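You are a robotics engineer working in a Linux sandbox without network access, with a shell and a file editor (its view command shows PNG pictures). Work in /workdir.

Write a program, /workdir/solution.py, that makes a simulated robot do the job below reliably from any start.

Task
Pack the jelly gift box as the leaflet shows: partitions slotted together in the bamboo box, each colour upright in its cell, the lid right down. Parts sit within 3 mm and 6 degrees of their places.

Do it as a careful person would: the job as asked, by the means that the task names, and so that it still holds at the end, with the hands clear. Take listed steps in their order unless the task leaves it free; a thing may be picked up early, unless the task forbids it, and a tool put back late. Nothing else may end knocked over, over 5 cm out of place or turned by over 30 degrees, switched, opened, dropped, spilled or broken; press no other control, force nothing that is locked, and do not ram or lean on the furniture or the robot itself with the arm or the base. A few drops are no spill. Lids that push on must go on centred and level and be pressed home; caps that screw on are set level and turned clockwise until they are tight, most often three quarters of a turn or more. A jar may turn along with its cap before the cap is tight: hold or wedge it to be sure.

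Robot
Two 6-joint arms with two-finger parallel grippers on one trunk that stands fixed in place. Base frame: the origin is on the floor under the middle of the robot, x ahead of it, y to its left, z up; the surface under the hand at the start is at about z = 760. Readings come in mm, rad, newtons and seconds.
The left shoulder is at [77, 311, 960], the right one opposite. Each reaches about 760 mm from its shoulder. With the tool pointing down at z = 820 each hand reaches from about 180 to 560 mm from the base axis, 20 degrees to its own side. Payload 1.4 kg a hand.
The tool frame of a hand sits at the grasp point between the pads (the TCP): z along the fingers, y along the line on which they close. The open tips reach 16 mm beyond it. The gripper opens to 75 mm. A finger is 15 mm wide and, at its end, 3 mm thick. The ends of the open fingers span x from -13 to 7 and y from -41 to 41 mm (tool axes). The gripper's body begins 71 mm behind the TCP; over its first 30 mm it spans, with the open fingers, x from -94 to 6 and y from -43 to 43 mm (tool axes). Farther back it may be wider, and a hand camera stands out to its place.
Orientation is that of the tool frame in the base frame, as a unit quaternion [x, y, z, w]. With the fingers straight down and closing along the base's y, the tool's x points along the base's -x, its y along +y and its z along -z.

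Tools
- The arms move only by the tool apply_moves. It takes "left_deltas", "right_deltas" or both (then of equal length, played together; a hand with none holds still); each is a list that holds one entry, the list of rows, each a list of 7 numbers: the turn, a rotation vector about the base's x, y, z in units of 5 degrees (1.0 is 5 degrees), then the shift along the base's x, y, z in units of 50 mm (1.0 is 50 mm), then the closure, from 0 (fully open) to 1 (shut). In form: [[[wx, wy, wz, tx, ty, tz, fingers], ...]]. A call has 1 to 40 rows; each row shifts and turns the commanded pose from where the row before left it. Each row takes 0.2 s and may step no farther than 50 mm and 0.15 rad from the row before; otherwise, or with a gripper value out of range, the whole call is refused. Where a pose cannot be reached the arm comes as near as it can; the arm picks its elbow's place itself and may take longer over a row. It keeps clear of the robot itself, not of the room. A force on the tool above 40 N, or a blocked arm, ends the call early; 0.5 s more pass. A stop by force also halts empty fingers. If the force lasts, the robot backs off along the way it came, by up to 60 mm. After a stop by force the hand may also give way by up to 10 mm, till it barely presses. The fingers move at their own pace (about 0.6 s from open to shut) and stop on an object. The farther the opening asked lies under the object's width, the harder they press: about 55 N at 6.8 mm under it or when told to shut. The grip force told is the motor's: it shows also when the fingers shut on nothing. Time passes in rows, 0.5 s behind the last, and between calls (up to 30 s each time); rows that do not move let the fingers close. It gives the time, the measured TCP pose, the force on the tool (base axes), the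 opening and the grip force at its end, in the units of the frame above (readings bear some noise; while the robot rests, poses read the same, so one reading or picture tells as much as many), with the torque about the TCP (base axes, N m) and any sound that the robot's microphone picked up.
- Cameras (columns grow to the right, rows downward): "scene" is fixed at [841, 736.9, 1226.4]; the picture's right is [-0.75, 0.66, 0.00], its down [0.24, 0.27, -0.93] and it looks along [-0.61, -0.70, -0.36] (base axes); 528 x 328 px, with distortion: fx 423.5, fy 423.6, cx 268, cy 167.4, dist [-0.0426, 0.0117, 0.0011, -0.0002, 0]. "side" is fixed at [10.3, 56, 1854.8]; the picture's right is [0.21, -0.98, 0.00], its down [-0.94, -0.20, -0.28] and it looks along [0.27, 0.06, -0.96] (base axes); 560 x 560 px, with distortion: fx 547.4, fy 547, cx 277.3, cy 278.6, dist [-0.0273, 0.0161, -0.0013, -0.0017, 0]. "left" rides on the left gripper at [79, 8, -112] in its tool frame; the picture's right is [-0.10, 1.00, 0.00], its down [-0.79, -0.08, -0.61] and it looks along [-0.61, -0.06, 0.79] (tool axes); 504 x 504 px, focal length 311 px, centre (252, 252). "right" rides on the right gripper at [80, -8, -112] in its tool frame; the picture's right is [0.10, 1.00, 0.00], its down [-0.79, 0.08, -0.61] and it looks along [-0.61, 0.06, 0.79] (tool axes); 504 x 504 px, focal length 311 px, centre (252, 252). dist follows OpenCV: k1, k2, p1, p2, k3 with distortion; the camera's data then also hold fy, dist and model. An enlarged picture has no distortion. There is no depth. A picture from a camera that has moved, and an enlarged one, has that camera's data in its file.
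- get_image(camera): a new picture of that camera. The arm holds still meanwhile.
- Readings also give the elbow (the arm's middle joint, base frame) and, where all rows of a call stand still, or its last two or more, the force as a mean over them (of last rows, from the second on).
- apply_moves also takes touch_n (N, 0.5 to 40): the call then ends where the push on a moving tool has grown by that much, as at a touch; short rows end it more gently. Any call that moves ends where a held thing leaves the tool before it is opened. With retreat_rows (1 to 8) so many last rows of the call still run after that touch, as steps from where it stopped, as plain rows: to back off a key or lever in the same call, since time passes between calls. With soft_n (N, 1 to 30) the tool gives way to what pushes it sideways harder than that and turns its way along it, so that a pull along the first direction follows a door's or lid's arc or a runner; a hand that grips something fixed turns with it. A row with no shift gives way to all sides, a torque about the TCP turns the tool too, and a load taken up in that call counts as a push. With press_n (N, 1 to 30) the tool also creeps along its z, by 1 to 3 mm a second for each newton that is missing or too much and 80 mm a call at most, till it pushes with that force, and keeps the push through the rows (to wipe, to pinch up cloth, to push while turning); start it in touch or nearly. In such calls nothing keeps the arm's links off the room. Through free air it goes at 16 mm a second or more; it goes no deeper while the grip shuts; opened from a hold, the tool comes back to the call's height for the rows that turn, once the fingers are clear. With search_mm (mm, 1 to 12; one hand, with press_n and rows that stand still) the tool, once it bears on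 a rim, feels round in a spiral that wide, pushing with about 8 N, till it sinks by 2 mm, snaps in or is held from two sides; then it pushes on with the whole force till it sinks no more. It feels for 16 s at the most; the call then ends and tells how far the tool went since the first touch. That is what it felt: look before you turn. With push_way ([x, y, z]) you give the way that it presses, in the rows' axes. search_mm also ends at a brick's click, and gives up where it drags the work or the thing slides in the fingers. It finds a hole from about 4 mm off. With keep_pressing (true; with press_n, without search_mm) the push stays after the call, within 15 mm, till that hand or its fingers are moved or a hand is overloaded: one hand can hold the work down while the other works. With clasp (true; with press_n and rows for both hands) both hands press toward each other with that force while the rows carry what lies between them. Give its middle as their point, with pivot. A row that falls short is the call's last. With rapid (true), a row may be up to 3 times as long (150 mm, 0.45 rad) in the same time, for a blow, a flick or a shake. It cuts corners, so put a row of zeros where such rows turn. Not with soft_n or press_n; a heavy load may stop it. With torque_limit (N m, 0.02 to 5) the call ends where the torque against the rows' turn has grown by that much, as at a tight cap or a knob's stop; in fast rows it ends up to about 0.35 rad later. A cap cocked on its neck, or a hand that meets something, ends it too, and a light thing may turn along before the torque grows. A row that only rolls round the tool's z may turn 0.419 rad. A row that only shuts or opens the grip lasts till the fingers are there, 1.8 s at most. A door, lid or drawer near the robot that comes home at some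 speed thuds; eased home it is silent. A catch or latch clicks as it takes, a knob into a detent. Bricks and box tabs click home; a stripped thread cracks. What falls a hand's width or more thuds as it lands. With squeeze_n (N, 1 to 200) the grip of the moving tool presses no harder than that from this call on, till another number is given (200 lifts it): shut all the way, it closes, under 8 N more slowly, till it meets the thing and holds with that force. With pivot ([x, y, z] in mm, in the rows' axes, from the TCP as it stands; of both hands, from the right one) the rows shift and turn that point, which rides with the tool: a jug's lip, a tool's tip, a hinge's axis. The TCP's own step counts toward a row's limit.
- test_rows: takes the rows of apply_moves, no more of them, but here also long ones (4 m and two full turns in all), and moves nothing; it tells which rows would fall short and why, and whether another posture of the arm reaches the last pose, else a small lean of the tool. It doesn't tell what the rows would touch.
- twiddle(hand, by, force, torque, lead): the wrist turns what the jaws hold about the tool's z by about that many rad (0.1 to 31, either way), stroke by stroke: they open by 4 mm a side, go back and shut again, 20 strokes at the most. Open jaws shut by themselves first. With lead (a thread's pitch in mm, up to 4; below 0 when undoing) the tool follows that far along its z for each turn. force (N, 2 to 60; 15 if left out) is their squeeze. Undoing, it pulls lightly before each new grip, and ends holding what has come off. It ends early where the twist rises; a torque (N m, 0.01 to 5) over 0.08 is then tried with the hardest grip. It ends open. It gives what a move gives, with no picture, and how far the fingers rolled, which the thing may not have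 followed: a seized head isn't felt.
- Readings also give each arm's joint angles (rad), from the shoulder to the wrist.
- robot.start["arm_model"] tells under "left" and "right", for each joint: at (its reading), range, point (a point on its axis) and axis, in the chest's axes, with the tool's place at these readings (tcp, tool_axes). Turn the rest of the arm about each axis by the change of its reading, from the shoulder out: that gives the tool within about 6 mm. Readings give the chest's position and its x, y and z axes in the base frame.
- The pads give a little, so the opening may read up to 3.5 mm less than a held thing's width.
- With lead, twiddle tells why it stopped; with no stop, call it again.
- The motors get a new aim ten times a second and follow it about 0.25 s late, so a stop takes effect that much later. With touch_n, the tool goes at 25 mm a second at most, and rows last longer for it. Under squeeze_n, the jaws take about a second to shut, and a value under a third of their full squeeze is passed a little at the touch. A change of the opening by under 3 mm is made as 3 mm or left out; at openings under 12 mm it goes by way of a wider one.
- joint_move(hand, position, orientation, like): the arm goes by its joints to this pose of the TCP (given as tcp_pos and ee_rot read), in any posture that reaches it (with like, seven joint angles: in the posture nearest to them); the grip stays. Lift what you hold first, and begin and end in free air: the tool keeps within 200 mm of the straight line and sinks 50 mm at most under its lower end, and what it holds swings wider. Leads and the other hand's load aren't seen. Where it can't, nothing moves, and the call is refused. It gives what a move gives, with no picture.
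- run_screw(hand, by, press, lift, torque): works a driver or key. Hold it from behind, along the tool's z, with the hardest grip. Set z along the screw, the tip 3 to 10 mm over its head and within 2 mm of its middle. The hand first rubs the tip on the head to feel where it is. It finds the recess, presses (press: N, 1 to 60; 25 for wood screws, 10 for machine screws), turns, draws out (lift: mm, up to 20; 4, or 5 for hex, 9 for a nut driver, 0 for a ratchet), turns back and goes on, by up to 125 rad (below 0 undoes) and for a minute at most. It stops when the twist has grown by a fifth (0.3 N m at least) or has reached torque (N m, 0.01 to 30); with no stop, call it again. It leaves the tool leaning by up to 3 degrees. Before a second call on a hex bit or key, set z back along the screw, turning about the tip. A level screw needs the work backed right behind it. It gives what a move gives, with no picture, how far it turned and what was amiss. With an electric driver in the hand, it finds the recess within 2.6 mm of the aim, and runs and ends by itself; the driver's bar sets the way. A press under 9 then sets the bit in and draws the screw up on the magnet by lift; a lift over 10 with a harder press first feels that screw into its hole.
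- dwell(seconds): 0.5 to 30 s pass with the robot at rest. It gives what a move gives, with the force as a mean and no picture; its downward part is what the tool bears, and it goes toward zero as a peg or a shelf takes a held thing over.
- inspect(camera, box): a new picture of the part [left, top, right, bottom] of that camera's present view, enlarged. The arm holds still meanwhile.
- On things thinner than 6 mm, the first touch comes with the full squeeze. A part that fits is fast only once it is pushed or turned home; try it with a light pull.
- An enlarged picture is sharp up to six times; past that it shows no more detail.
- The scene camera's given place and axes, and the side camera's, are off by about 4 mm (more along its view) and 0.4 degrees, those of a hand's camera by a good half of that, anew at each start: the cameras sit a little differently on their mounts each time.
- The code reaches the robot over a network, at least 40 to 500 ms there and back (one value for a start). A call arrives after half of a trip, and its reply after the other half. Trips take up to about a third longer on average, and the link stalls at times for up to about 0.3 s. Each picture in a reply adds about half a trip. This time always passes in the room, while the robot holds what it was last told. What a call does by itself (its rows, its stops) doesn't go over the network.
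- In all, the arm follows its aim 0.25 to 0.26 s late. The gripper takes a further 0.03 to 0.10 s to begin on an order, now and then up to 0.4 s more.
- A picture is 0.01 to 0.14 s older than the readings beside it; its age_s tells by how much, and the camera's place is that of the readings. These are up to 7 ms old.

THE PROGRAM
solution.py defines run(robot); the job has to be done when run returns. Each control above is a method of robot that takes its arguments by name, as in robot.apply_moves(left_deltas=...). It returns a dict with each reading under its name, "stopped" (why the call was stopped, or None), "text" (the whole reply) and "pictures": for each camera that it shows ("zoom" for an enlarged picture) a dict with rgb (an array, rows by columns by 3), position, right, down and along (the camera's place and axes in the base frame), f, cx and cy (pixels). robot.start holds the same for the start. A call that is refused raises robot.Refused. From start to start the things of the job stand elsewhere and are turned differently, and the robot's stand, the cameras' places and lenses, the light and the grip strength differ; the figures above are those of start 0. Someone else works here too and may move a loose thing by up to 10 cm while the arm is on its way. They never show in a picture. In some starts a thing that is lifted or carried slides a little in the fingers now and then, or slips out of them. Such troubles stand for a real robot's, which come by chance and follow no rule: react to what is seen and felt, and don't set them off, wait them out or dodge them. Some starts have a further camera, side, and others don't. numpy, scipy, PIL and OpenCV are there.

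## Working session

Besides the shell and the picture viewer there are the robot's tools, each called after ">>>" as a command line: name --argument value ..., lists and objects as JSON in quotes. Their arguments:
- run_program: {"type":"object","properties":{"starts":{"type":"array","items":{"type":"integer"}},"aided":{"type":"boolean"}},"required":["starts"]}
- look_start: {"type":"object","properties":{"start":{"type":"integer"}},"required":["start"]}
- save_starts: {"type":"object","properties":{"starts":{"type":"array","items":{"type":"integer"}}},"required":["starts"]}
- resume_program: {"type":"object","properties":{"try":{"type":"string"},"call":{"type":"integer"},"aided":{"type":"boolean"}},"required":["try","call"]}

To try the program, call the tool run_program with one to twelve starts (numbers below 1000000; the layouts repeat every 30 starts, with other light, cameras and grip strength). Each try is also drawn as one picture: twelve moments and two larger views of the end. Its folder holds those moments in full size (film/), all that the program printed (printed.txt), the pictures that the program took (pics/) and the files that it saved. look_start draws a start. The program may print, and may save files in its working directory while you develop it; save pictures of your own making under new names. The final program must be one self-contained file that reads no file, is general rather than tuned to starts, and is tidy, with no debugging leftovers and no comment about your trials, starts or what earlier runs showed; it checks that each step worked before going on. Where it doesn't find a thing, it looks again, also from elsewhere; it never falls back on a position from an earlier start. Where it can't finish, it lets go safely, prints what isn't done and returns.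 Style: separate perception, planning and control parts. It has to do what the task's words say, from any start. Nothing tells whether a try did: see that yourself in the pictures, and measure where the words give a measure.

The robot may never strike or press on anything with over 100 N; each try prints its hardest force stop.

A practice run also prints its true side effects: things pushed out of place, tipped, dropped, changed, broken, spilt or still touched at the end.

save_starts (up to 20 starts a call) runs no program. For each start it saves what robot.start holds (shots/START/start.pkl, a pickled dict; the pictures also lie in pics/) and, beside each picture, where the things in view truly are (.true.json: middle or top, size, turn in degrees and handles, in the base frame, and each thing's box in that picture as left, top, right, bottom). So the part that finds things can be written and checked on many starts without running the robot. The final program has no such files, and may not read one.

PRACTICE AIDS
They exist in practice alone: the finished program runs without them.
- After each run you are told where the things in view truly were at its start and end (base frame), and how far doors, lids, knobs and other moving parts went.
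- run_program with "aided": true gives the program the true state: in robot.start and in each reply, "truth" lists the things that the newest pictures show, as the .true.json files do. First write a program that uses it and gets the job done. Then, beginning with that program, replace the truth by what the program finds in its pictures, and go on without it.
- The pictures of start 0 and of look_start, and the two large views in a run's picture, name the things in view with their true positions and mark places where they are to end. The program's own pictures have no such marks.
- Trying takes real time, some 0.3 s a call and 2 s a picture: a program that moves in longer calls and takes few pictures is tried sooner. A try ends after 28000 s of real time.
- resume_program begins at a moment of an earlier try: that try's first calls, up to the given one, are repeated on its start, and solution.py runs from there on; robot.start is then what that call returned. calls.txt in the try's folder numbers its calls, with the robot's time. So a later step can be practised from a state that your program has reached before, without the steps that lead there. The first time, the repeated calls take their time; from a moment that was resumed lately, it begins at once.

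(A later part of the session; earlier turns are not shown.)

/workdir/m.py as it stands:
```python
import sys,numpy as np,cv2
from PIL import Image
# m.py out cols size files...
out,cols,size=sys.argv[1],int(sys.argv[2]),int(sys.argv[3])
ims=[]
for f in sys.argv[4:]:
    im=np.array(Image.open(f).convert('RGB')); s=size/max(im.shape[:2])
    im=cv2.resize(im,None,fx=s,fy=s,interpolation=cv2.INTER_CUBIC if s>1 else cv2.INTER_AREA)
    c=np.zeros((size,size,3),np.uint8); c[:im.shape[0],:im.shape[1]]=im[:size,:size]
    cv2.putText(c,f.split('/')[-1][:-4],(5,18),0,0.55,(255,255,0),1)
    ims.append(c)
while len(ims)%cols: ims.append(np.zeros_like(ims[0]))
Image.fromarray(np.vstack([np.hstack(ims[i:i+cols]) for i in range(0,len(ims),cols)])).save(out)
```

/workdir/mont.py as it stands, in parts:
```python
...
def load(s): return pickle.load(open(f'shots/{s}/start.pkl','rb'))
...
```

View /workdir/v/a.png

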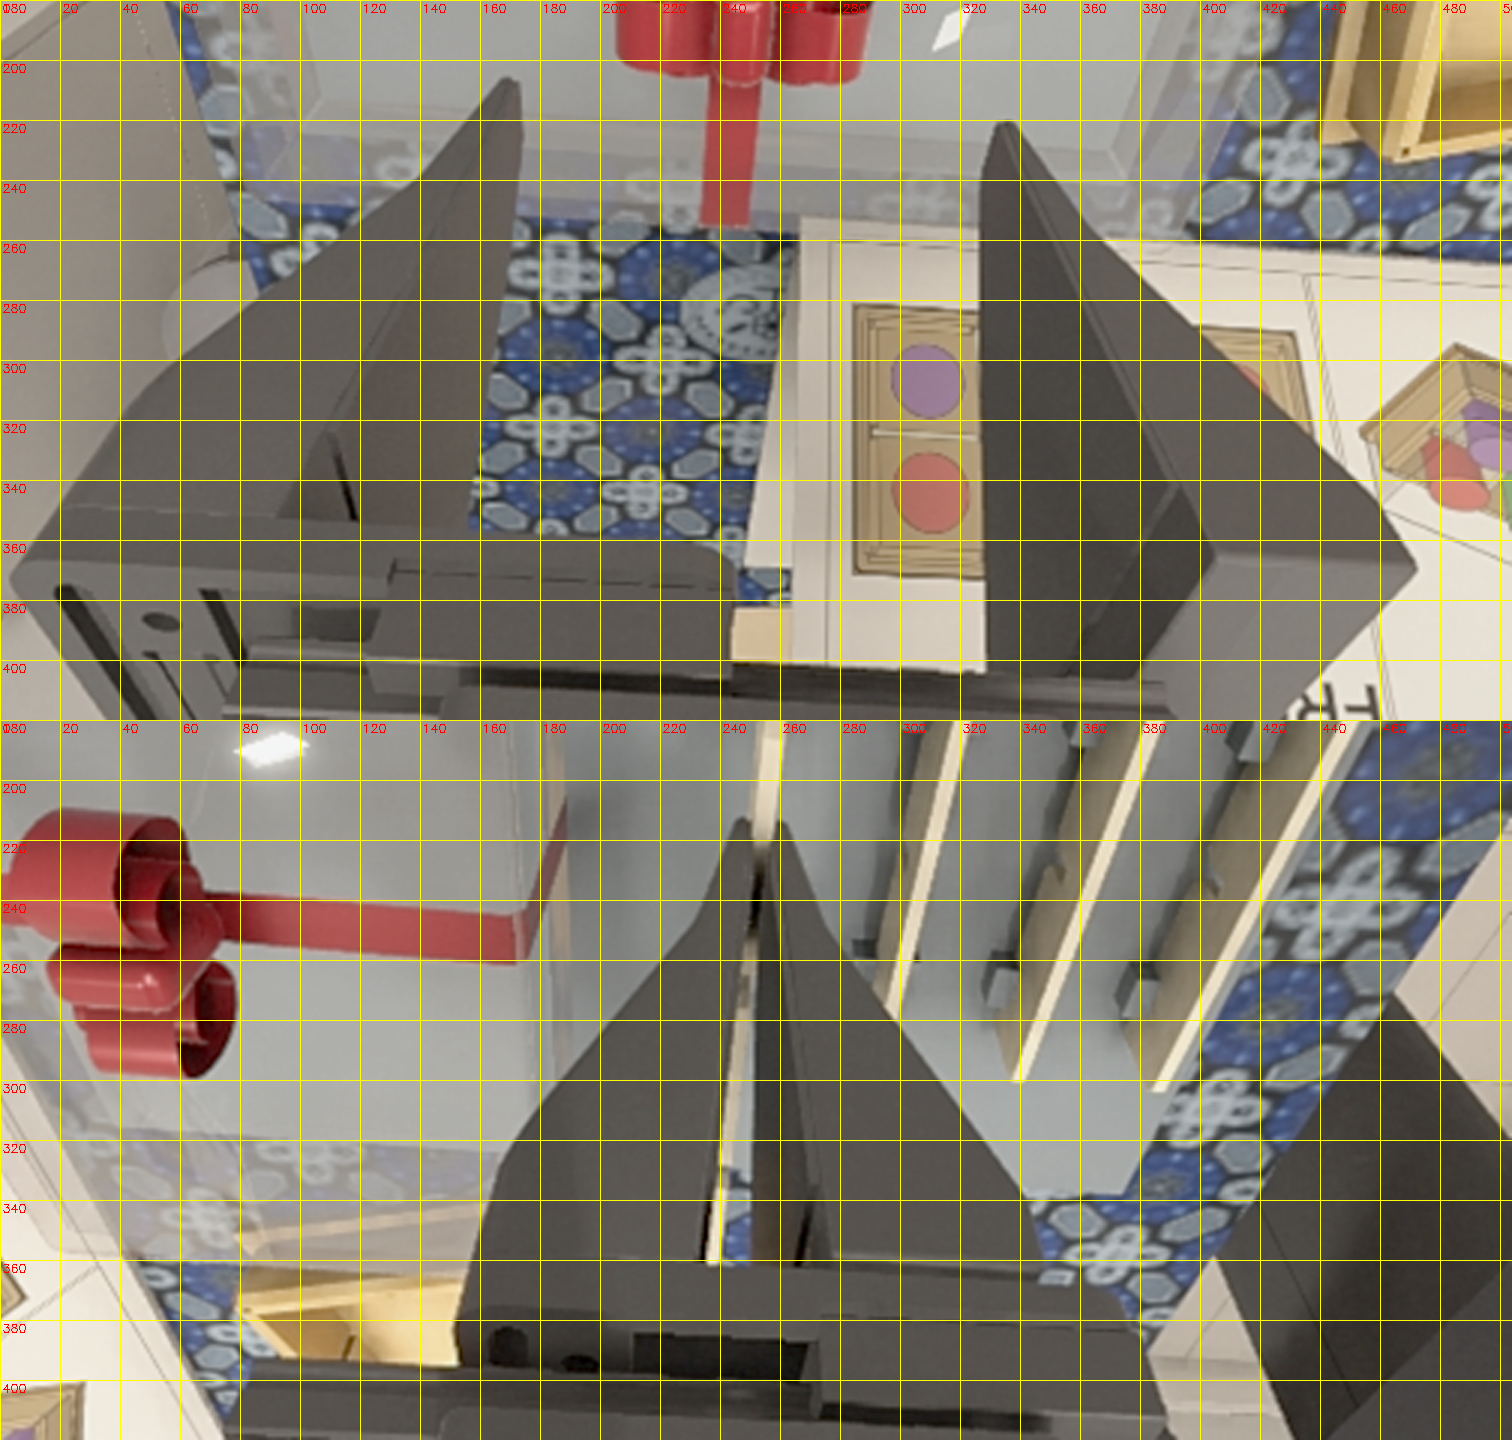

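```bash
mkdir -p /workdir/parts; cd /workdir; cat > parts/1_geometry.py <<'E'
"""Packs the jelly gift box: partitions, then cups by colour, then the lid.

Lengths are in mm and angles in radians, unless a name says degrees. A pose is a 4x4 matrix.
The parts of this file: geometry, shapes, perception, planning, control, and the job itself.
"""
from dataclasses import dataclass

import cv2
import numpy as np
from numpy.linalg import inv, norm
from scipy.optimize import least_squares
from scipy.spatial import ConvexHull
from scipy.spatial.transform import Rotation

DEG = np.pi / 180
TABLE = 760.0


class Trouble(Exception):
    """A step did not come out as planned."""


# ======================================================================================
# Geometry
# ======================================================================================

def frame(rotation=np.eye(3), origin=(0, 0, 0)):
    pose = np.eye(4)
    pose[:3, :3], pose[:3, 3] = rotation, origin
    return pose


def turn(vector):
    return cv2.Rodrigues(np.asarray(vector, float))[0]


def flat(x, y, z, yaw=0.0):
    """A pose that is turned about the vertical only."""
    return frame(turn([0, 0, yaw]), (x, y, z))


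def nudge(step):
    """The pose of a shift (first three numbers) and a rotation vector (last three)."""
    return frame(turn(step[3:]), step[:3])


def raised(pose, height):
    return flat(0, 0, height) @ pose


def at_height(pose, z):
    return raised(pose, z - pose[2, 3])


def carry(pose, points):
    return np.asarray(points, float) @ pose[:3, :3].T + pose[:3, 3]


def gap(goal, start):
    """The shift and the rotation vector that lead from start to goal, in their common frame."""
    rotation = Rotation.from_matrix(goal[:3, :3] @ start[:3, :3].T, assume_valid=True)
    return np.r_[goal[:3, 3] - start[:3, 3], rotation.as_rotvec()]


def between(start, goal, part):
    step = gap(goal, start) * part
    return frame(turn(step[3:]) @ start[:3, :3], start[:3, 3] + step[:3])


def wrap(angle, period=2 * np.pi):
    return (angle + period / 2) % period - period / 2


def yaw_of(pose):
    return np.arctan2(pose[1, 0], pose[0, 0])


def tilt_of(pose):
    return np.arccos(np.clip(pose[2, 2], -1, 1))


def levelled(pose):
    return flat(*pose[:3, 3], yaw_of(pose))


def unit(vectors):
    return vectors / (norm(vectors, axis=-1, keepdims=True) + 1e-12)


def hand_pose(point, yaw=0.0, pitch=0.0):
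    """Fingers down. At yaw 0 they close along y, with the camera on the -x side; a positive
    pitch swings their tips away from that side."""
    return frame(turn([0, 0, yaw]) @ turn([0, np.pi - pitch, 0]), point)


class Chain:
    """The kinematics of one arm."""

    JOINTS = [0, 1, 3, 4, 5, 6]

    def __init__(self, start, side):
        model, chest = start["arm_model"][side], np.array(start["chest position"])
        self.zero = np.array(model["at"])[self.JOINTS]
        self.limits = np.array(model["range"])[self.JOINTS]
        self.points = np.array(model["point"])[self.JOINTS] + chest
        self.axes = unit(np.array(model["axis"])[self.JOINTS])
        axes = Rotation.from_matrix(np.array(model["tool_axes"]).T).as_matrix()
        self.tool = frame(axes, model["tcp"] + chest)

    def links(self, joints):
        """The tool's pose, and each joint's axis and a point on it."""
        rotation, shift, axes, points = np.eye(3), np.zeros(3), [], []
        for axis, point, angle in zip(self.axes, self.points, joints - self.zero):
            axes.append(rotation @ axis)
            points.append(rotation @ point + shift)
            rotation = rotation @ turn(axis * angle)
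            shift = points[-1] - rotation @ point
        return frame(rotation, shift) @ self.tool, np.array(axes), np.array(points)

    def pose(self, joints):
        return self.links(joints)[0]

    def solve(self, goal, joints):
        """The joints for a pose, searched from the given ones, and how far they miss it."""
        scale = np.array([1, 1, 1, 200, 200, 200.0])
        for _ in range(25):
            pose, axes, points = self.links(joints)
            error = gap(goal, pose) * scale
            miss = norm(error)
            if miss < 0.01:
                break
            slope = np.c_[np.cross(axes, pose[:3, 3] - points), axes] * scale
            step = np.linalg.solve(slope @ slope.T + (0.01 + 2 * miss) * np.eye(6), slope @ error)
            joints = joints + step * min(1, 0.4 / np.abs(step).max())
        return joints, miss
E
python - <<'E'
import scipy; print(scipy.__version__)
from scipy.spatial.transform import Rotation
import numpy as np, cv2; print(cv2.__version__, np.__version__)
try: print(Rotation.from_matrix(np.eye(3),assume_valid=True))
except Exception as e: print(e)
import pickle
L=pickle.load(open('/workdir/runs/007_start4/log.pkl','rb')); print(type(L),len(L)); l=L[3]; print(l.keys() if isinstance(l,dict) else [type(x) for x in l])
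F=pickle.load(open('/workdir/fit7.pkl','rb')); print(F[4].keys(), F[4]['log'][0].keys())
for s in range(20):
    st=pickle.load(open(f'/workdir/shots/{s}/start.pkl','rb')); o=''
    for h in ('left','right'):
        im=st['pictures'][h]['rgb'].astype(float); m=np.median(im[420:480,150:350].reshape(-1,3),0); m=im[420:480,150:350].reshape(-1,3).mean(0); o+=' %s %s f=%.1f c=%.1f,%.1f'%(h,np.round(m),st['pictures'][h]['f'],st['pictures'][h]['cx'],st['pictures'][h]['cy'])
    print(s,o)
E
```

```text
1.16.1
4.12.0 2.3.5
from_matrix() got an unexpected keyword argument 'assume_valid'
<class 'dict'> 2Traceback (most recent call last):
  File "<stdin>", line 7, in <module>
KeyError: 3
```

```bash
cd /workdir; python - <<'E'
s=open('parts/1_geometry.py').read()
s=s.replace('''    rotation = Rotation.from_matrix(goal[:3, :3] @ start[:3, :3].T, assume_valid=True)
    return np.r_[goal[:3, 3] - start[:3, 3], rotation.as_rotvec()]''','''    rotation = cv2.Rodrigues(goal[:3, :3] @ start[:3, :3].T)[0].ravel()
    return np.concatenate([goal[:3, 3] - start[:3, 3], rotation])''')
open('parts/1_geometry.py','w').write(s)
import numpy as np,pickle
L=pickle.load(open('/workdir/runs/007_start4/log.pkl','rb')); print(L.keys())
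F=pickle.load(open('/workdir/fit7.pkl','rb')); print(F[4].keys(), F[4]['log'][0].keys(), [l['tag'] for l in F[4]['log']])
for s in range(20):
    st=pickle.load(open(f'/workdir/shots/{s}/start.pkl','rb')); o=''
    for h in ('left','right'):
        im=st['pictures'][h]['rgb'].astype(float); m=im[420:480,150:350].reshape(-1,3).mean(0); o+=' %s %s f=%.1f c=%.1f,%.1f'%(h,np.round(m),st['pictures'][h]['f'],st['pictures'][h]['cx'],st['pictures'][h]['cy'])
    print(s,o)
E
python m.py v/a.png 5 300 $(for s in 1 2 3 5 6 7 8 9 10 11 12 13 14 15 16 17 18 19 0 4; do echo shots/$s/pics/000_right.png; done)
```

```text
dict_keys(['log', 'start'])
dict_keys(['log', 'start', 'B']) dict_keys(['tag', 'hand', 'r', 'pic', 'cmd', 'T', 'res', 'q', 'qr', 'dq']) ['rand', 'rand', 'rand', 'rand', 'rand', 'rand', 'rand', 'rand', 'rand', 'j0+1', 'j0-1', 'j1+1', 'j1-1', 'j2+1', 'j2-1', 'j3+1', 'j3-1', 'j4+1', 'j4-1', 'j5+1', 'j5-1', 'g', 'g', 'g', 'rand', 'rand', 'rand', 'rand', 'rand', 'rand', 'rand', 'rand', 'rand', 'rand', 'rand', 'rand', 'rand', 'rand', 'rand', 'rand', 'rand', 'rand', 'rand', 'rand', 'rand', 'rand', 'rand', 'rand', 'rand']
0  left [67. 64. 63.] f=310.6 c=252.0,252.0 right [62. 57. 55.] f=310.6 c=252.0,252.0
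1  left [56. 55. 51.] f=310.6 c=252.0,252.0 right [54. 50. 45.] f=310.6 c=252.0,252.0
2  left [79. 75. 71.] f=310.6 c=252.0,252.0 right [65. 61. 58.] f=310.6 c=252.0,252.0
3  left [82. 82. 78.] f=310.6 c=252.0,252.0 right [78. 77. 74.] f=310.6 c=252.0,252.0
4  left [72. 65. 60.] f=310.6 c=252.0,252.0 right [51. 47. 43.] f=310.6 c=252.0,252.0
5  left [77. 70. 67.] f=310.6 c=252.0,252.0 right [63. 62. 61.] f=310.6 c=252.0,252.0
6  left [73. 71. 67.] f=310.6 c=252.0,252.0 right [62. 59. 56.] f=310.6 c=252.0,252.0
7  left [63. 61. 55.] f=310.6 c=252.0,252.0 right [54. 49. 43.] f=310.6 c=252.0,252.0
8  left [74. 74. 72.] f=310.6 c=252.0,252.0 right [61. 59. 55.] f=310.6 c=252.0,252.0
9  left [71. 66. 61.] f=310.6 c=252.0,252.0 right [45. 44. 41.] f=310.6 c=252.0,252.0
10  left [63. 64. 64.] f=310.6 c=252.0,252.0 right [52. 50. 50.] f=310.6 c=252.0,252.0
11  left [59. 59. 57.] f=310.6 c=252.0,252.0 right [51. 49. 47.] f=310.6 c=252.0,252.0
12  left [89. 83. 73.] f=310.6 c=252.0,252.0 right [73. 69. 62.] f=310.6 c=252.0,252.0
13  left [72. 69. 64.] f=310.6 c=252.0,252.0 right [54. 53. 50.] f=310.6 c=252.0,252.0
14  left [91. 85. 77.] f=310.6 c=252.0,252.0 right [62. 59. 56.] f=310.6 c=252.0,252.0
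15  left [68. 65. 59.] f=310.6 c=252.0,252.0 right [64. 61. 55.] f=310.6 c=252.0,252.0
16  left [61. 59. 56.] f=310.6 c=252.0,252.0 right [61. 60. 56.] f=310.6 c=252.0,252.0
17  left [66. 65. 62.] f=310.6 c=252.0,252.0 right [54. 55. 52.] f=310.6 c=252.0,252.0
18  left [63. 60. 58.] f=310.6 c=252.0,252.0 right [57. 53. 50.] f=310.6 c=252.0,252.0
19  left [67. 64. 61.] f=310.6 c=252.0,252.0 right [55. 53. 50.] f=310.6 c=252.0,252.0
```

View /workdir/v/a.png

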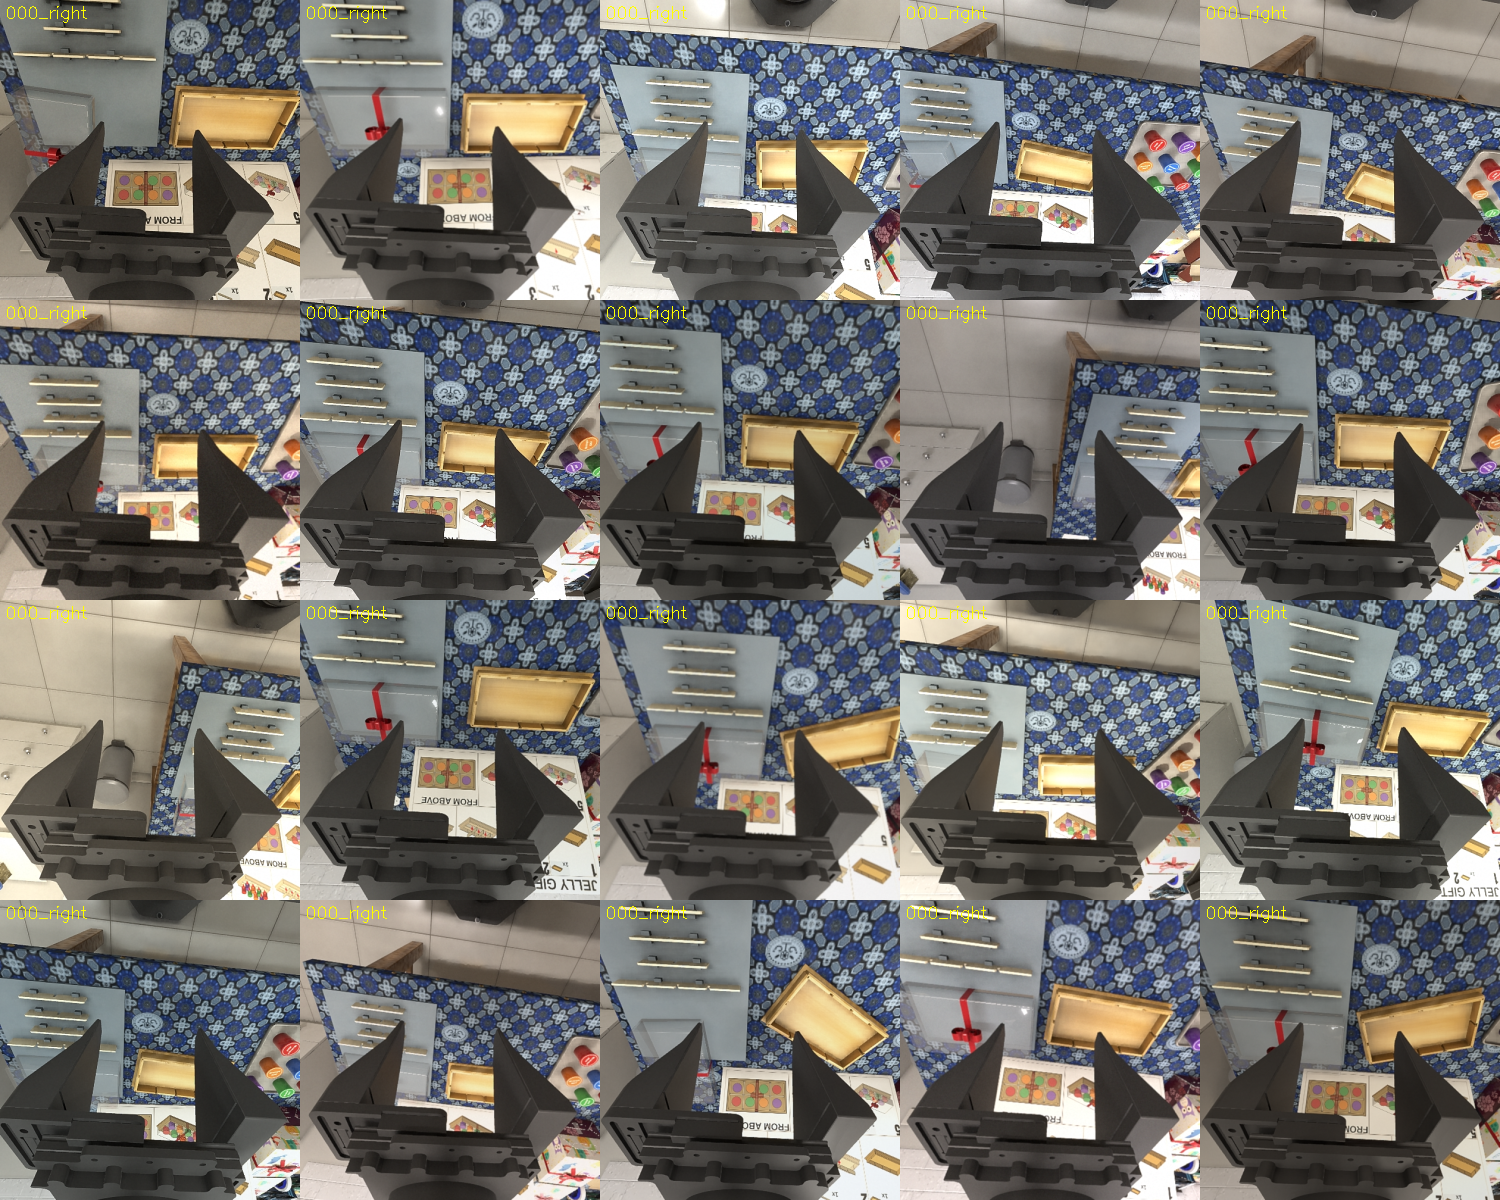

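```bash
cd /workdir; cat > parts/2_shapes.py <<'E'


# ======================================================================================
# Shapes: what the things look like. Each has its origin in the middle of its foot.
# ======================================================================================

FLOOR = 5.0             # the box's floor, over its foot
RIM = 27.0
PITCH = 52.0            # from cell to cell
CUP_HEIGHT = 38.0
STRIP_HEIGHT = 22.0
LID_HEIGHT = 45.0
BOARD = TABLE + 6
TRAY = TABLE + 4

# How an edge shows: only against the background; also as a crease; as the border of a
# coloured face; as a thin bright line.
OUTLINE, CREASE, BORDER, LINE = range(4)


def block(x, y, z):
    return np.array([[a, b, c] for a in x for b in y for c in z], float)


def circle(radius, z, count):
    angle = np.arange(count) * 2 * np.pi / count
    return np.c_[radius * np.cos(angle), radius * np.sin(angle), np.full(count, z)]


def segment(kind, start, end, inward=(0, 0, 0), spacing=4.0):
    """Samples of a straight edge, as rows of kind, point, direction and the face's side."""
    start, end = np.array(start, float), np.array(end, float)
    count = max(1, int(norm(end - start) / spacing))
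    return [np.r_[kind, start + (end - start) * (i + 0.5) / count, unit(end - start), inward]
            for i in range(count)]


def hoop(kind, radius, z, count):
    return [np.r_[kind, p, -p[1] / radius, p[0] / radius, 0, 0, 0, 0] for p in circle(radius, z, count)]


class Shape:
    """Convex solids that hide what is behind them, and edges to look for in a picture."""

    def __init__(self, solids, edges, outline=None, face=None):
        self.outline, self.face = outline, face
        self.corners = np.vstack(solids)
        planes = [np.unique(ConvexHull(solid).equations.round(5), axis=0) for solid in solids]
        most = max(map(len, planes))
        self.planes = np.array([np.resize(p, (most, 4)) for p in planes])
        edges = np.array(edges)
        self.kind, self.points, self.along, self.inward = edges[:, 0], edges[:, 1:4], edges[:, 4:7], edges[:, 7:]

    def hides(self, eye, points, grown=-0.02):
        """Which points are out of the eye's sight (all in this shape's frame)."""
        normals = self.planes[..., :3].reshape(-1, 3).T
        size = (len(points),) + self.planes.shape[:2]
        room = grown - self.planes[..., 3] - (points @ normals).reshape(size)
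        rate = (unit(eye - points) @ normals).reshape(size)
        rate[np.abs(rate) < 1e-9] = 1e-9
        enter = np.where(rate < 0, room / rate, 0.3).max(2)
        leave = np.where(rate > 0, room / rate, 1e9).min(2)
        return (np.maximum(enter, 0.3) < leave).any(1)


def box_shape():
    """A flange, four walls, and liners that leave grooves between them."""
    flange, outer, inner = (115, 63), (109.6, 57.6), (102.5, 50.5)
    solids, edges = [block((-115, 115), (-63, 63), (2.3, 4.7))], []
    for axis, grooves in ((0, [-PITCH, 0, PITCH]), (1, [0])):
        for sign in (1, -1):
            def at(along, out, z):
                return [along, sign * out, z] if axis == 0 else [sign * out, along, z]

            wall, face = outer[1 - axis], inner[1 - axis]
            profile = [(face + 3.2, 5.4), (wall, 5.4), (wall, 24.1), (wall - 2, RIM), (face + 3.2, RIM)]
            solids.append([at(a, out, z) for a in (1 - outer[axis], outer[axis] - 1) for out, z in profile])
            for size, inset, z in ((flange, 0, 4.7), (flange, 0, 2.3), (outer, 0, 24.1), (outer, 2, RIM)):
                half, out = size[axis] - 4, size[1 - axis] - inset
                edges += segment(OUTLINE, at(-half, out, z), at(half, out, z), spacing=5)
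            cuts = [-inner[axis] - 2] + grooves + [inner[axis] + 2]
            for left, right in zip(cuts, cuts[1:]):
                a, b = left + 2, right - 2
                bevel_a, bevel_b = 2 * (left in grooves), 2 * (right in grooves)
                profile = [(a, 5.4), (b, 5.4), (b, RIM - bevel_b), (b - bevel_b, RIM),
                           (a + bevel_a, RIM), (a, RIM - bevel_a)]
                solids.append([at(u, out, z) for out in (face, face + 3.2) for u, z in profile])
                edges += segment(CREASE, at(a + 3, face, RIM), at(b - 3, face, RIM), spacing=5)
    return Shape([np.array(s, float) for s in solids], edges, outline="wood")


def strip_shape(length, slots):
    """A partition. Its top face, broken by the slots that open upward, is the brightest part."""
    half, top = length / 2, STRIP_HEIGHT
    profile = [(-half, 2), (2 - half, 0), (half - 2, 0), (half, 2),
               (half, top - 2), (half - 2, top), (2 - half, top), (-half, top - 2)]
    solid = np.array([[x, y, z] for x, z in profile for y in (-1.5, 1.5)])
    ends = [2 - half] + [slot + side for slot in slots for side in (-4, 4)] + [half - 2]
    edges = []
    for a, b in zip(ends[::2], ends[1::2]):
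        for side in (-1, 1):
            edges += segment(BORDER, (a + 1, 1.5 * side, top), (b - 1, 1.5 * side, top), (0, -side, 0))
        for x, way in ((a, 1), (b, -1)):
            edges += segment(BORDER, (x, -0.5, top), (x, 0.5, top), (way, 0, 0), spacing=0.3)
    return Shape([solid], edges, face="bright")


def cup_shape():
    solids = [np.vstack([circle(14.5, 0, 16), circle(16, 36, 16)]),
              np.vstack([circle(17.5, 36.5, 16), circle(17.5, CUP_HEIGHT, 16)])]
    return Shape(solids, hoop(LINE, 15.3, CUP_HEIGHT, 60), face="white")


def lid_shape():
    """The lid is clear: its ribbon shows where it is, and only its bow hides anything."""
    edges = []
    for end in (-1, 1):
        for side in (-5, 5):
            edges += segment(BORDER, (side, 12 * end, LID_HEIGHT), (side, 60 * end, LID_HEIGHT), (-side, 0, 0))
    return Shape([block((-25, 25), (-10, 10), (LID_HEIGHT, 67))], edges, face="red")


BOX, CUP, LID = box_shape(), cup_shape(), lid_shape()
LONG, SHORT = strip_shape(211, [-PITCH, 0, PITCH]), strip_shape(107, [])


@dataclass(eq=False)
class Thing:
    name: str
    shape: Shape
    pose: np.ndarray
E
cat > parts/3_perception.py <<'E'


# ======================================================================================
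# Perception
# ======================================================================================

# The fingers' outlines in the right hand's picture, shut and fully open.
FINGERS = np.array([
    [[(245, 213), (251, 213), (251, 232), (234, 358), (157, 358), (168, 328), (229, 246)],
     [(257, 214), (262, 215), (274, 252), (310, 305), (345, 360), (248, 360), (253, 232)]],
    [[(167, 205), (174, 207), (174, 232), (155, 358), (15, 358), (43, 315), (138, 240)],
     [(333, 220), (338, 221), (363, 258), (414, 308), (468, 360), (329, 360), (326, 240)]]], float)

CHANNELS = {
    "wood": lambda r, g, b: 0.6 * r + 0.4 * g - b,
    "bright": lambda r, g, b: (r + g + b) / 3,
    "white": lambda r, g, b: np.minimum(np.minimum(r, g), b),
    "red": lambda r, g, b: r - (g + b) / 2,
}


def gripper_mask(side, opening, size):
    mask = np.zeros(size, np.uint8)
    for outline in FINGERS[0] + (FINGERS[1] - FINGERS[0]) * opening / 75:
        cv2.fillPoly(mask, [outline.round().astype(np.int32)], 1)
    mask[358:] = 1
    mask = cv2.dilate(mask, cv2.getStructuringElement(cv2.MORPH_ELLIPSE, (15, 15)))
    return (mask if side == "right" else mask[:, ::-1]) > 0


def sample(image, pixels, how=cv2.INTER_LINEAR):
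    grid = pixels.reshape(len(pixels), -1, 2).astype(np.float32)
    values = cv2.remap(image, grid[..., 0], grid[..., 1], how, borderMode=cv2.BORDER_REPLICATE)
    return values.reshape(pixels.shape[:-1] + image.shape[2:])


class View:
    """A hand camera's picture, and where it was taken from."""

    def __init__(self, picture, pose, side, opening):
        self.rgb = picture["rgb"].astype(np.float32)
        self.focal, self.centre = picture["f"], np.array([picture["cx"], picture["cy"]]) - 0.5
        self.pose = pose
        self.masked = gripper_mask(side, opening, self.rgb.shape[:2])

    def channel(self, name):
        return CHANNELS[name](*cv2.split(self.rgb))

    def project(self, points):
        local = carry(inv(self.pose), points)
        return local[..., :2] / np.maximum(local[..., 2:], 1) * self.focal + self.centre

    def shows(self, pixels):
        inside = ((pixels > 3) & (pixels < np.array(self.masked.shape[::-1]) - 4)).all(-1)
        columns, rows = pixels[inside].round().astype(int).T
        inside[inside] = ~self.masked[rows, columns]
        return inside


class Plan:
    """A view redrawn as a map of the level plane at height z."""

    def __init__(self, view, z, centre, radius, cell):
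        steps = np.arange(-radius, radius + cell, cell)
        x, y = np.meshgrid(centre[0] + steps, centre[1] + steps, indexing="ij")
        self.points, self.cell = np.dstack([x, y, np.full_like(x, z)]), cell
        pixels = view.project(self.points)
        self.seen = view.shows(pixels)
        self.rgb = sample(view.rgb, pixels)

    def channel(self, name):
        return CHANNELS[name](*cv2.split(self.rgb))

    def match(self, evidence, pattern, radius, yaws):
        """For each cell, the best agreement of the evidence with a turned pattern, and its yaw."""
        evidence = np.where(self.seen, evidence, 0).astype(np.float32)
        count = int(radius / self.cell)
        x, y = np.mgrid[-count:count + 1, -count:count + 1] * self.cell
        best, best_yaw = np.full(evidence.shape, -np.inf), np.zeros(evidence.shape)
        for yaw in yaws:
            cos, sin = np.cos(yaw), np.sin(yaw)
            kernel = pattern(np.abs(x * cos + y * sin), np.abs(y * cos - x * sin)).astype(np.float32)
            score = cv2.filter2D(evidence, -1, kernel / np.abs(kernel).sum(), borderType=cv2.BORDER_CONSTANT)
            best_yaw[score > best] = yaw
            best = np.maximum(best, score)
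        return best, best_yaw

    def peaks(self, score, least, apart, most):
        """The cells with the highest scores, some way apart."""
        score, found = score.copy(), []
        while len(found) < most and score.max() > least:
            found.append(np.unravel_index(score.argmax(), score.shape))
            score[norm(self.points - self.points[found[-1]], axis=2) < apart] = -np.inf
        return found


def spread(x, y, z, roll_degrees, pitch_degrees, yaw_degrees):
    """How uncertain a pose is, along and about its own axes."""
    return np.array([x, y, z, roll_degrees * DEG, pitch_degrees * DEG, yaw_degrees * DEG])


@dataclass
class Fit:
    pose: np.ndarray
    support: float      # the share of the edge samples in sight that were found
    count: int          # how many were found


def edge_offsets(image, pixels, normals, reach, response):
    """Searches across edges. Gives how far off each one lies, and how strong it is."""
    steps = np.arange(-reach - 2, reach + 2.01, 0.5)
    tangents = normals[:, ::-1] * [1, -1]
    grid = (pixels[:, None, None] + steps[:, None, None] * normals[:, None, None]
            + np.array([-1.5, 0, 1.5])[:, None] * tangents[:, None, None])
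    strength = response(sample(image, grid, cv2.INTER_CUBIC).mean(2))
    steps = steps[3:-3]
    peak = (strength[:, 1:-1] >= strength[:, :-2]) & (strength[:, 1:-1] > strength[:, 2:])
    score = np.where(peak, strength[:, 1:-1] * np.exp(-0.5 * (steps[1:-1] / reach) ** 2), 0)
    best = score.argmax(1) + 1
    before, top, after = (strength[np.arange(len(pixels)), best + i] for i in (-1, 0, 1))
    fine = np.clip(0.5 * (before - after) / np.minimum(before - 2 * top + after, -1e-6), -1, 1)
    return steps[best] + 0.5 * fine, np.where(score.max(1) > 0, top, 0)


def rise(profile):
    return profile[:, 4:-2] - profile[:, 2:-4]


def change(profile):
    return norm(rise(profile), axis=2)


def ridge(profile):
    return profile[:, 3:-3] - (profile[:, :-6] + profile[:, 6:]) / 2


def find_edges(view, shape, pose, others, reach):
    """Pairs the shape's edge samples in sight with edges in the picture.

    Gives the samples, the pixels found, the edges' normals and weights from 0 to 1."""
    eye = carry(inv(pose), view.pose[:3, 3])
    world = carry(pose, shape.points)
    pixels = view.project(world)
    seen = view.shows(pixels) & ~shape.hides(eye, shape.points)
    for other in others:
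        back = inv(other.pose)
        seen[seen] = ~other.shape.hides(carry(back, view.pose[:3, 3]), carry(back, world[seen]), 1.0)
    kind, points, along, inward, pixels = (
        values[seen] for values in (shape.kind, shape.points, shape.along, shape.inward, pixels))
    rays = unit(points - eye)
    aside = unit(np.cross(rays, along))
    outline = np.zeros(len(points), bool)
    for sign in (1, -1):
        free = (kind <= CREASE) & ~shape.hides(eye, points + sign * 0.15 * aside + 80 * rays)
        inward[free], outline[free] = -sign * aside[free], True
    normals = unit(view.project(carry(pose, points + 0.1 * along)) - pixels)[:, ::-1] * [1, -1]
    normals[(normals * (view.project(carry(pose, points + 0.1 * inward)) - pixels)).sum(1) < 0] *= -1
    offsets, weights = np.zeros(len(points)), np.full(len(points), np.nan)
    coarse = reach > 5
    for chosen, channel, response in ((outline, shape.outline, rise), (kind == BORDER, shape.face, rise),
                                      (kind == LINE, shape.face, ridge),
                                      ((kind == CREASE) & ~outline & (reach < 3), None, change)):
        if chosen.any():
            image = view.channel(channel) if channel else view.rgb
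            if coarse and channel == "wood":
                image = cv2.GaussianBlur(2 * np.clip(image, -10, 40), (0, 0), 1)
            offsets[chosen], strength = edge_offsets(image, pixels[chosen], normals[chosen], reach, response)
            weights[chosen] = np.clip(strength / 20, 0, 1) ** 2
    used = ~np.isnan(weights)
    return points[used], (pixels + offsets[:, None] * normals)[used], normals[used], weights[used]


def fit_pose(view, shape, guess, doubt, others=(), reach=8.0, start=None):
    """Moves a shape, held to a guess by the given doubt, onto its edges in the picture."""
    pose = guess if start is None else start
    for reach in [reach / 2 ** i for i in range(6) if reach / 2 ** i > 2.4] + [2.0, 2.0]:
        points, pixels, normals, weights = find_edges(view, shape, pose, others, reach)
        if len(points) < 8:
            return Fit(guess, 0.0, 0)
        for step in range(5):
            seen_as = inv(view.pose) @ pose
            local = carry(seen_as, points)
            misses = ((view.project(carry(pose, points)) - pixels) * normals).sum(1)
            pull = np.c_[normals, -(normals * local[:, :2]).sum(1) / local[:, 2]] * view.focal / local[:, 2:]
            pull = pull @ seen_as[:3, :3]
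            slope = np.c_[pull, np.cross(points, pull)]
            trust = weights / (1 + (misses / (reach / 4 if step else reach)) ** 2) ** 2 / (reach / 2)
            drift = gap(inv(guess) @ pose, np.eye(4))
            pose = pose @ nudge(-np.linalg.solve(slope.T @ (slope * trust[:, None]) + np.diag(doubt ** -2.0),
                                                 slope.T @ (trust * misses) + drift / doubt ** 2))
    found = (np.abs(misses) < 0.9) & (weights > 0.1)
    return Fit(pose, found.mean(), found.sum())


def box_candidates(view, centre, radius):
    """Rough poses of wood-coloured rectangles of the box's size."""
    def pattern(u, v):
        outside = np.maximum(u - 115, v - 63)
        return (outside < -4) - 1.5 * ((outside > 8) & (outside < 28))

    plan = Plan(view, TABLE + 12, centre, radius + 150, 4.0)
    wood = plan.channel("wood") / (plan.channel("bright") + 10)
    score, yaw = plan.match(np.clip((wood - 0.25) * 10, -1, 1), pattern, 170, np.arange(-180, 0, 4) * DEG)
    return [flat(*plan.points[cell][:2], TABLE, yaw[cell]) for cell in plan.peaks(score, 0.45, 60, 3)]


def calibrate(arms, sightings, box):
    """Finds the joints' zero errors, the cameras' mounts and the box, from looks at the box.

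    A sighting is an arm, its joint readings, its slack, and the box's pose in its camera."""
    doubt = np.r_[np.full(6, 3 * DEG), spread(2, 2, 2, 0.3, 0.3, 0.3)]
    noise = spread(0.5, 0.5, 0.7, 0.15, 0.15, 0.1)

    def unpack(numbers):
        errors = numbers[4:].reshape(len(arms), 12)
        moved = flat(*numbers[:3]) @ box @ flat(0, 0, 0, numbers[3] * DEG)
        return moved, errors, dict(zip(arms, errors * doubt))

    def misses(numbers):
        pose, errors, of = unpack(numbers)
        seen = [arm.chain.pose(joints + of[arm][:6] + slack) @ arm.design_mount @ nudge(of[arm][6:]) @ local
                for arm, joints, slack, local in sightings]
        return np.r_[np.ravel([gap(s, pose) / noise for s in seen]), errors.ravel(), numbers[2] / 1.0]

    result = least_squares(misses, np.zeros(4 + 12 * len(arms)), loss="soft_l1", f_scale=2.0)
    pose, _, of = unpack(result.x)
    return pose, of, np.sqrt(np.mean(result.fun[:6 * len(sightings)] ** 2))
E
cat > dev.py <<'E'
import glob,pickle,json,sys,time
from PIL import Image
for _f in sorted(glob.glob('/workdir/parts/[0-9]*.py')): exec(compile(open(_f).read(),_f,'exec'))
np.set_printoptions(precision=2,suppress=True,linewidth=200)
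def campose(p): return frame(Rotation.from_matrix(np.c_[p['right'],p['down'],p['along']]).as_matrix(),p['position'])
def toolpose(r,h): return frame(Rotation.from_quat(r[h+'_ee_rot']).as_matrix(),r[h+'_tcp_pos'])
def draw(view,things,S=2,im=None,col=(255,0,255)):
    if im is None:
        im=view.rgb.copy(); im[view.masked]=im[view.masked]*.7+40
        im=cv2.resize(im.astype(np.uint8),None,fx=S,fy=S,interpolation=cv2.INTER_CUBIC)
    for sh,T in things:
        P=sh.points[~sh.hides(carry(inv(T),view.pose[:3,3]),sh.points)]
        for u in (view.project(carry(T,P))+.5)*S-.5:
            if 0<=u[0]<im.shape[1]-1 and 0<=u[1]<im.shape[0]-1: cv2.circle(im,(int(round(u[0])),int(round(u[1]))),1 if S>2 else 0,col,-1)
    return im
def save(ims,cols,name='v/a.png'):
    ims=list(ims)
    while len(ims)%cols: ims.append(ims[0]*0)
    Image.fromarray(np.vstack([np.hstack(ims[i:i+cols]) for i in range(0,len(ims),cols)])).save(name)
def show(T): return np.r_[T[:3,3],np.degrees(gap(T,levelled(T))[3:5]),np.degrees(yaw_of(T))]
E
cat > t2.py <<'E'
from dev import *
F=pickle.load(open('fit7.pkl','rb'))
class A: pass
out={}
for s,D in F.items():
    st=D['start'] if 'arm_model' in D['start'] else pickle.load(open(f'shots/{s}/start.pkl','rb'))
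    arms={}
    for h in ('left','right'):
        a=arms[h]=A(); a.chain=Chain(st,h); a.design_mount=inv(toolpose(st,h))@campose(st['pictures'][h])
    S=[];t=time.time();prev={h:arms[h].chain.zero for h in arms}
    for l in D['log']:
        if l['tag']!='rand': continue
        h=l['hand']; v=View(l['pic'],campose(l['pic']),h,l['r'][h+'_gripper_width'])
        c=box_candidates(v,(450,0),200)
        f=fit_pose(v,BOX,c[0],spread(20,20,20,5,5,5),reach=40) if c else None
        if not f: print('none'); continue
        loc=inv(v.pose)@f.pose; d=gap(loc,l['T'])
        q,_=arms[h].chain.solve(v.pose@inv(arms[h].design_mount),l['qr'])
        sl=np.zeros(6); sl[0]=-0.12*DEG*np.sign(q[0]-prev[h][0]); prev[h]=q
        S.append((arms[h],q,sl,loc))
        if f.support<.75 or norm(d[:3])>.5: print(s,h,len(c),'%.2f %d'%(f.support,f.count),d[:3],np.degrees(d[3:]))
    print(len(S),time.time()-t)
    AR=list(arms.values())
    for n in (3,4,5,6,8,30):
        sub=[x for a in AR for x in [y for y in S if y[0] is a][:n]]
        t=time.time();B,of,rms=calibrate(AR,sub,at_height(levelled(D['B']),760))
        E=np.array([gap(a.chain.pose(q+of[a][:6]+sl)@a.design_mount@nudge(of[a][6:])@loc,B) for a,q,sl,loc in S]); E[:,3:]/=DEG
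        print(n,'rms %.2f'%rms,np.sqrt((E**2).mean(0)),show(B),'t %.1f'%(time.time()-t), np.r_[of[AR[1]][:6]/DEG,of[AR[1]][6:9]])
E
python t2.py
```

```text
Traceback (most recent call last):
  File "/workdir/t2.py", line 9, in <module>
    a=arms[h]=A(); a.chain=Chain(st,h); a.design_mount=inv(toolpose(st,h))@campose(st['pictures'][h])
                                                                                   ~~^^^^^^^^^^^^
KeyError: 'pictures'
```

```bash
cd /workdir; sed -i "s/st=D\['start'\] if 'arm_model' in D\['start'\] else /st=/" t2.py; python t2.py
```

```text
0 right 2 1.00 155 [-0.29 -0.15 -0.53] [-0.22  0.09  0.09]
0 right 2 1.00 185 [-0.23 -0.32 -0.62] [-0.29  0.05  0.04]
0 right 2 1.00 161 [-0.16 -0.29 -0.79] [-0.34 -0.04  0.03]
0 right 2 1.00 154 [-0.05 -0.3  -0.61] [-0.28  0.11  0.21]
34 21.133015632629395
3 rms 0.52 [0.73 0.7  0.78 0.14 0.2  0.17] [411.27   3.2  759.79   0.     0.   -89.33] t 1.9 [ 1.12 -0.05 -0.19 -3.31  0.68 -3.48 -0.38 -0.48 -1.12]
4 rms 0.56 [0.86 0.68 0.71 0.15 0.19 0.16] [411.97   4.   759.69   0.     0.   -88.94] t 3.1 [ 1.07  0.13 -0.34 -3.38  0.63 -3.89  0.08 -0.13 -1.46]
5 rms 0.53 [0.38 0.57 0.56 0.17 0.18 0.14] [412.19   4.48 759.7    0.     0.   -88.86] t 3.4 [ 1.02  0.2  -0.5  -3.45  0.55 -4.08  0.22 -0.46 -1.91]
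6 rms 0.57 [0.39 0.72 0.49 0.2  0.14 0.12] [412.77   4.33 759.77   0.     0.   -89.05] t 4.2 [ 0.82  0.28 -0.53 -3.51  0.47 -4.08  0.75 -0.39 -2.7 ]
8 rms 0.62 [0.79 0.58 0.45 0.25 0.16 0.1 ] [412.93   4.21 759.84   0.     0.   -89.23] t 5.3 [ 0.75  0.38 -0.55 -3.47  0.37 -3.98  0.91  0.16 -3.12]
30 rms 0.87 [0.29 0.37 0.47 0.16 0.15 0.11] [413.09   2.61 759.24   0.     0.   -89.19] t 9.3 [ 0.77  0.19 -0.08 -3.85  0.54 -4.12 -0.37  0.77 -2.94]
34 21.93882656097412
3 rms 0.55 [0.73 0.63 0.75 0.16 0.16 0.14] [439.63 -47.7  760.06   0.     0.   -71.43] t 2.1 [ 1.    0.3  -0.08 -0.03  0.04  0.22  0.19 -0.53 -0.15]
4 rms 0.54 [0.57 0.39 0.71 0.16 0.16 0.14] [440.61 -50.2  760.08   0.     0.   -71.71] t 2.2 [ 0.68  0.11  0.17 -0.12  0.14  0.16  0.33 -0.64 -0.13]
5 rms 0.61 [0.66 0.98 0.79 0.15 0.18 0.13] [440.41 -51.97 760.18   0.     0.   -71.96] t 2.8 [ 0.34 -0.27  0.71 -0.35  0.05  0.1   1.34 -1.59 -0.56]
6 rms 0.63 [0.47 0.64 0.76 0.12 0.17 0.13] [439.75 -51.41 760.19   0.     0.   -71.75] t 3.2 [ 0.51 -0.2   0.65 -0.37  0.04  0.02  0.72 -1.28 -0.64]
8 rms 0.66 [0.37 0.44 0.71 0.11 0.17 0.12] [440.48 -51.02 760.06   0.     0.   -71.89] t 5.0 [ 0.55  0.11  0.21 -0.16  0.05  0.15  0.39 -0.76 -0.54]
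30 rms 0.82 [0.24 0.27 0.67 0.1  0.16 0.1 ] [440.37 -50.86 759.94   0.     0.   -71.62] t 11.5 [ 0.57  0.09  0.38 -0.33  0.   -0.14  0.25 -0.26 -0.58]
34 23.085214138031006
3 rms 0.48 [0.8  0.63 0.74 0.18 0.2  0.13] [444.95 -44.13 760.01   0.     0.   -89.52] t 2.5 [ 1.1  -0.5   1.2  -0.07  2.03  2.68  0.81 -0.25  0.43]
4 rms 0.48 [0.91 0.56 0.57 0.16 0.14 0.11] [446.69 -46.88 759.94   0.     0.   -90.03] t 3.4 [ 0.64 -0.45  1.21 -0.03  1.99  2.74  1.1  -0.25  0.14]
5 rms 0.49 [0.68 0.87 0.51 0.12 0.1  0.11] [447.34 -46.63 759.91   0.     0.   -90.28] t 2.7 [ 0.57 -0.17  0.71  0.22  2.03  2.91  1.2  -0.39 -0.26]
6 rms 0.48 [0.65 1.01 0.51 0.11 0.09 0.1 ] [447.06 -46.45 759.95   0.     0.   -90.27] t 2.9 [ 0.59 -0.21  0.8   0.16  2.03  2.9   1.29 -0.32 -0.43]
8 rms 0.58 [0.38 0.62 0.53 0.12 0.09 0.09] [447.95 -46.45 760.24   0.     0.   -90.2 ] t 5.5 [ 0.57 -0.03  0.33  0.48  2.01  2.8   1.07 -0.47  0.15]
30 rms 0.66 [0.31 0.26 0.5  0.08 0.09 0.09] [448.01 -46.52 760.54   0.     0.   -90.2 ] t 8.8 [ 0.68 -0.12  0.47  0.39  2.07  2.84  0.41  0.38  0.59]
```

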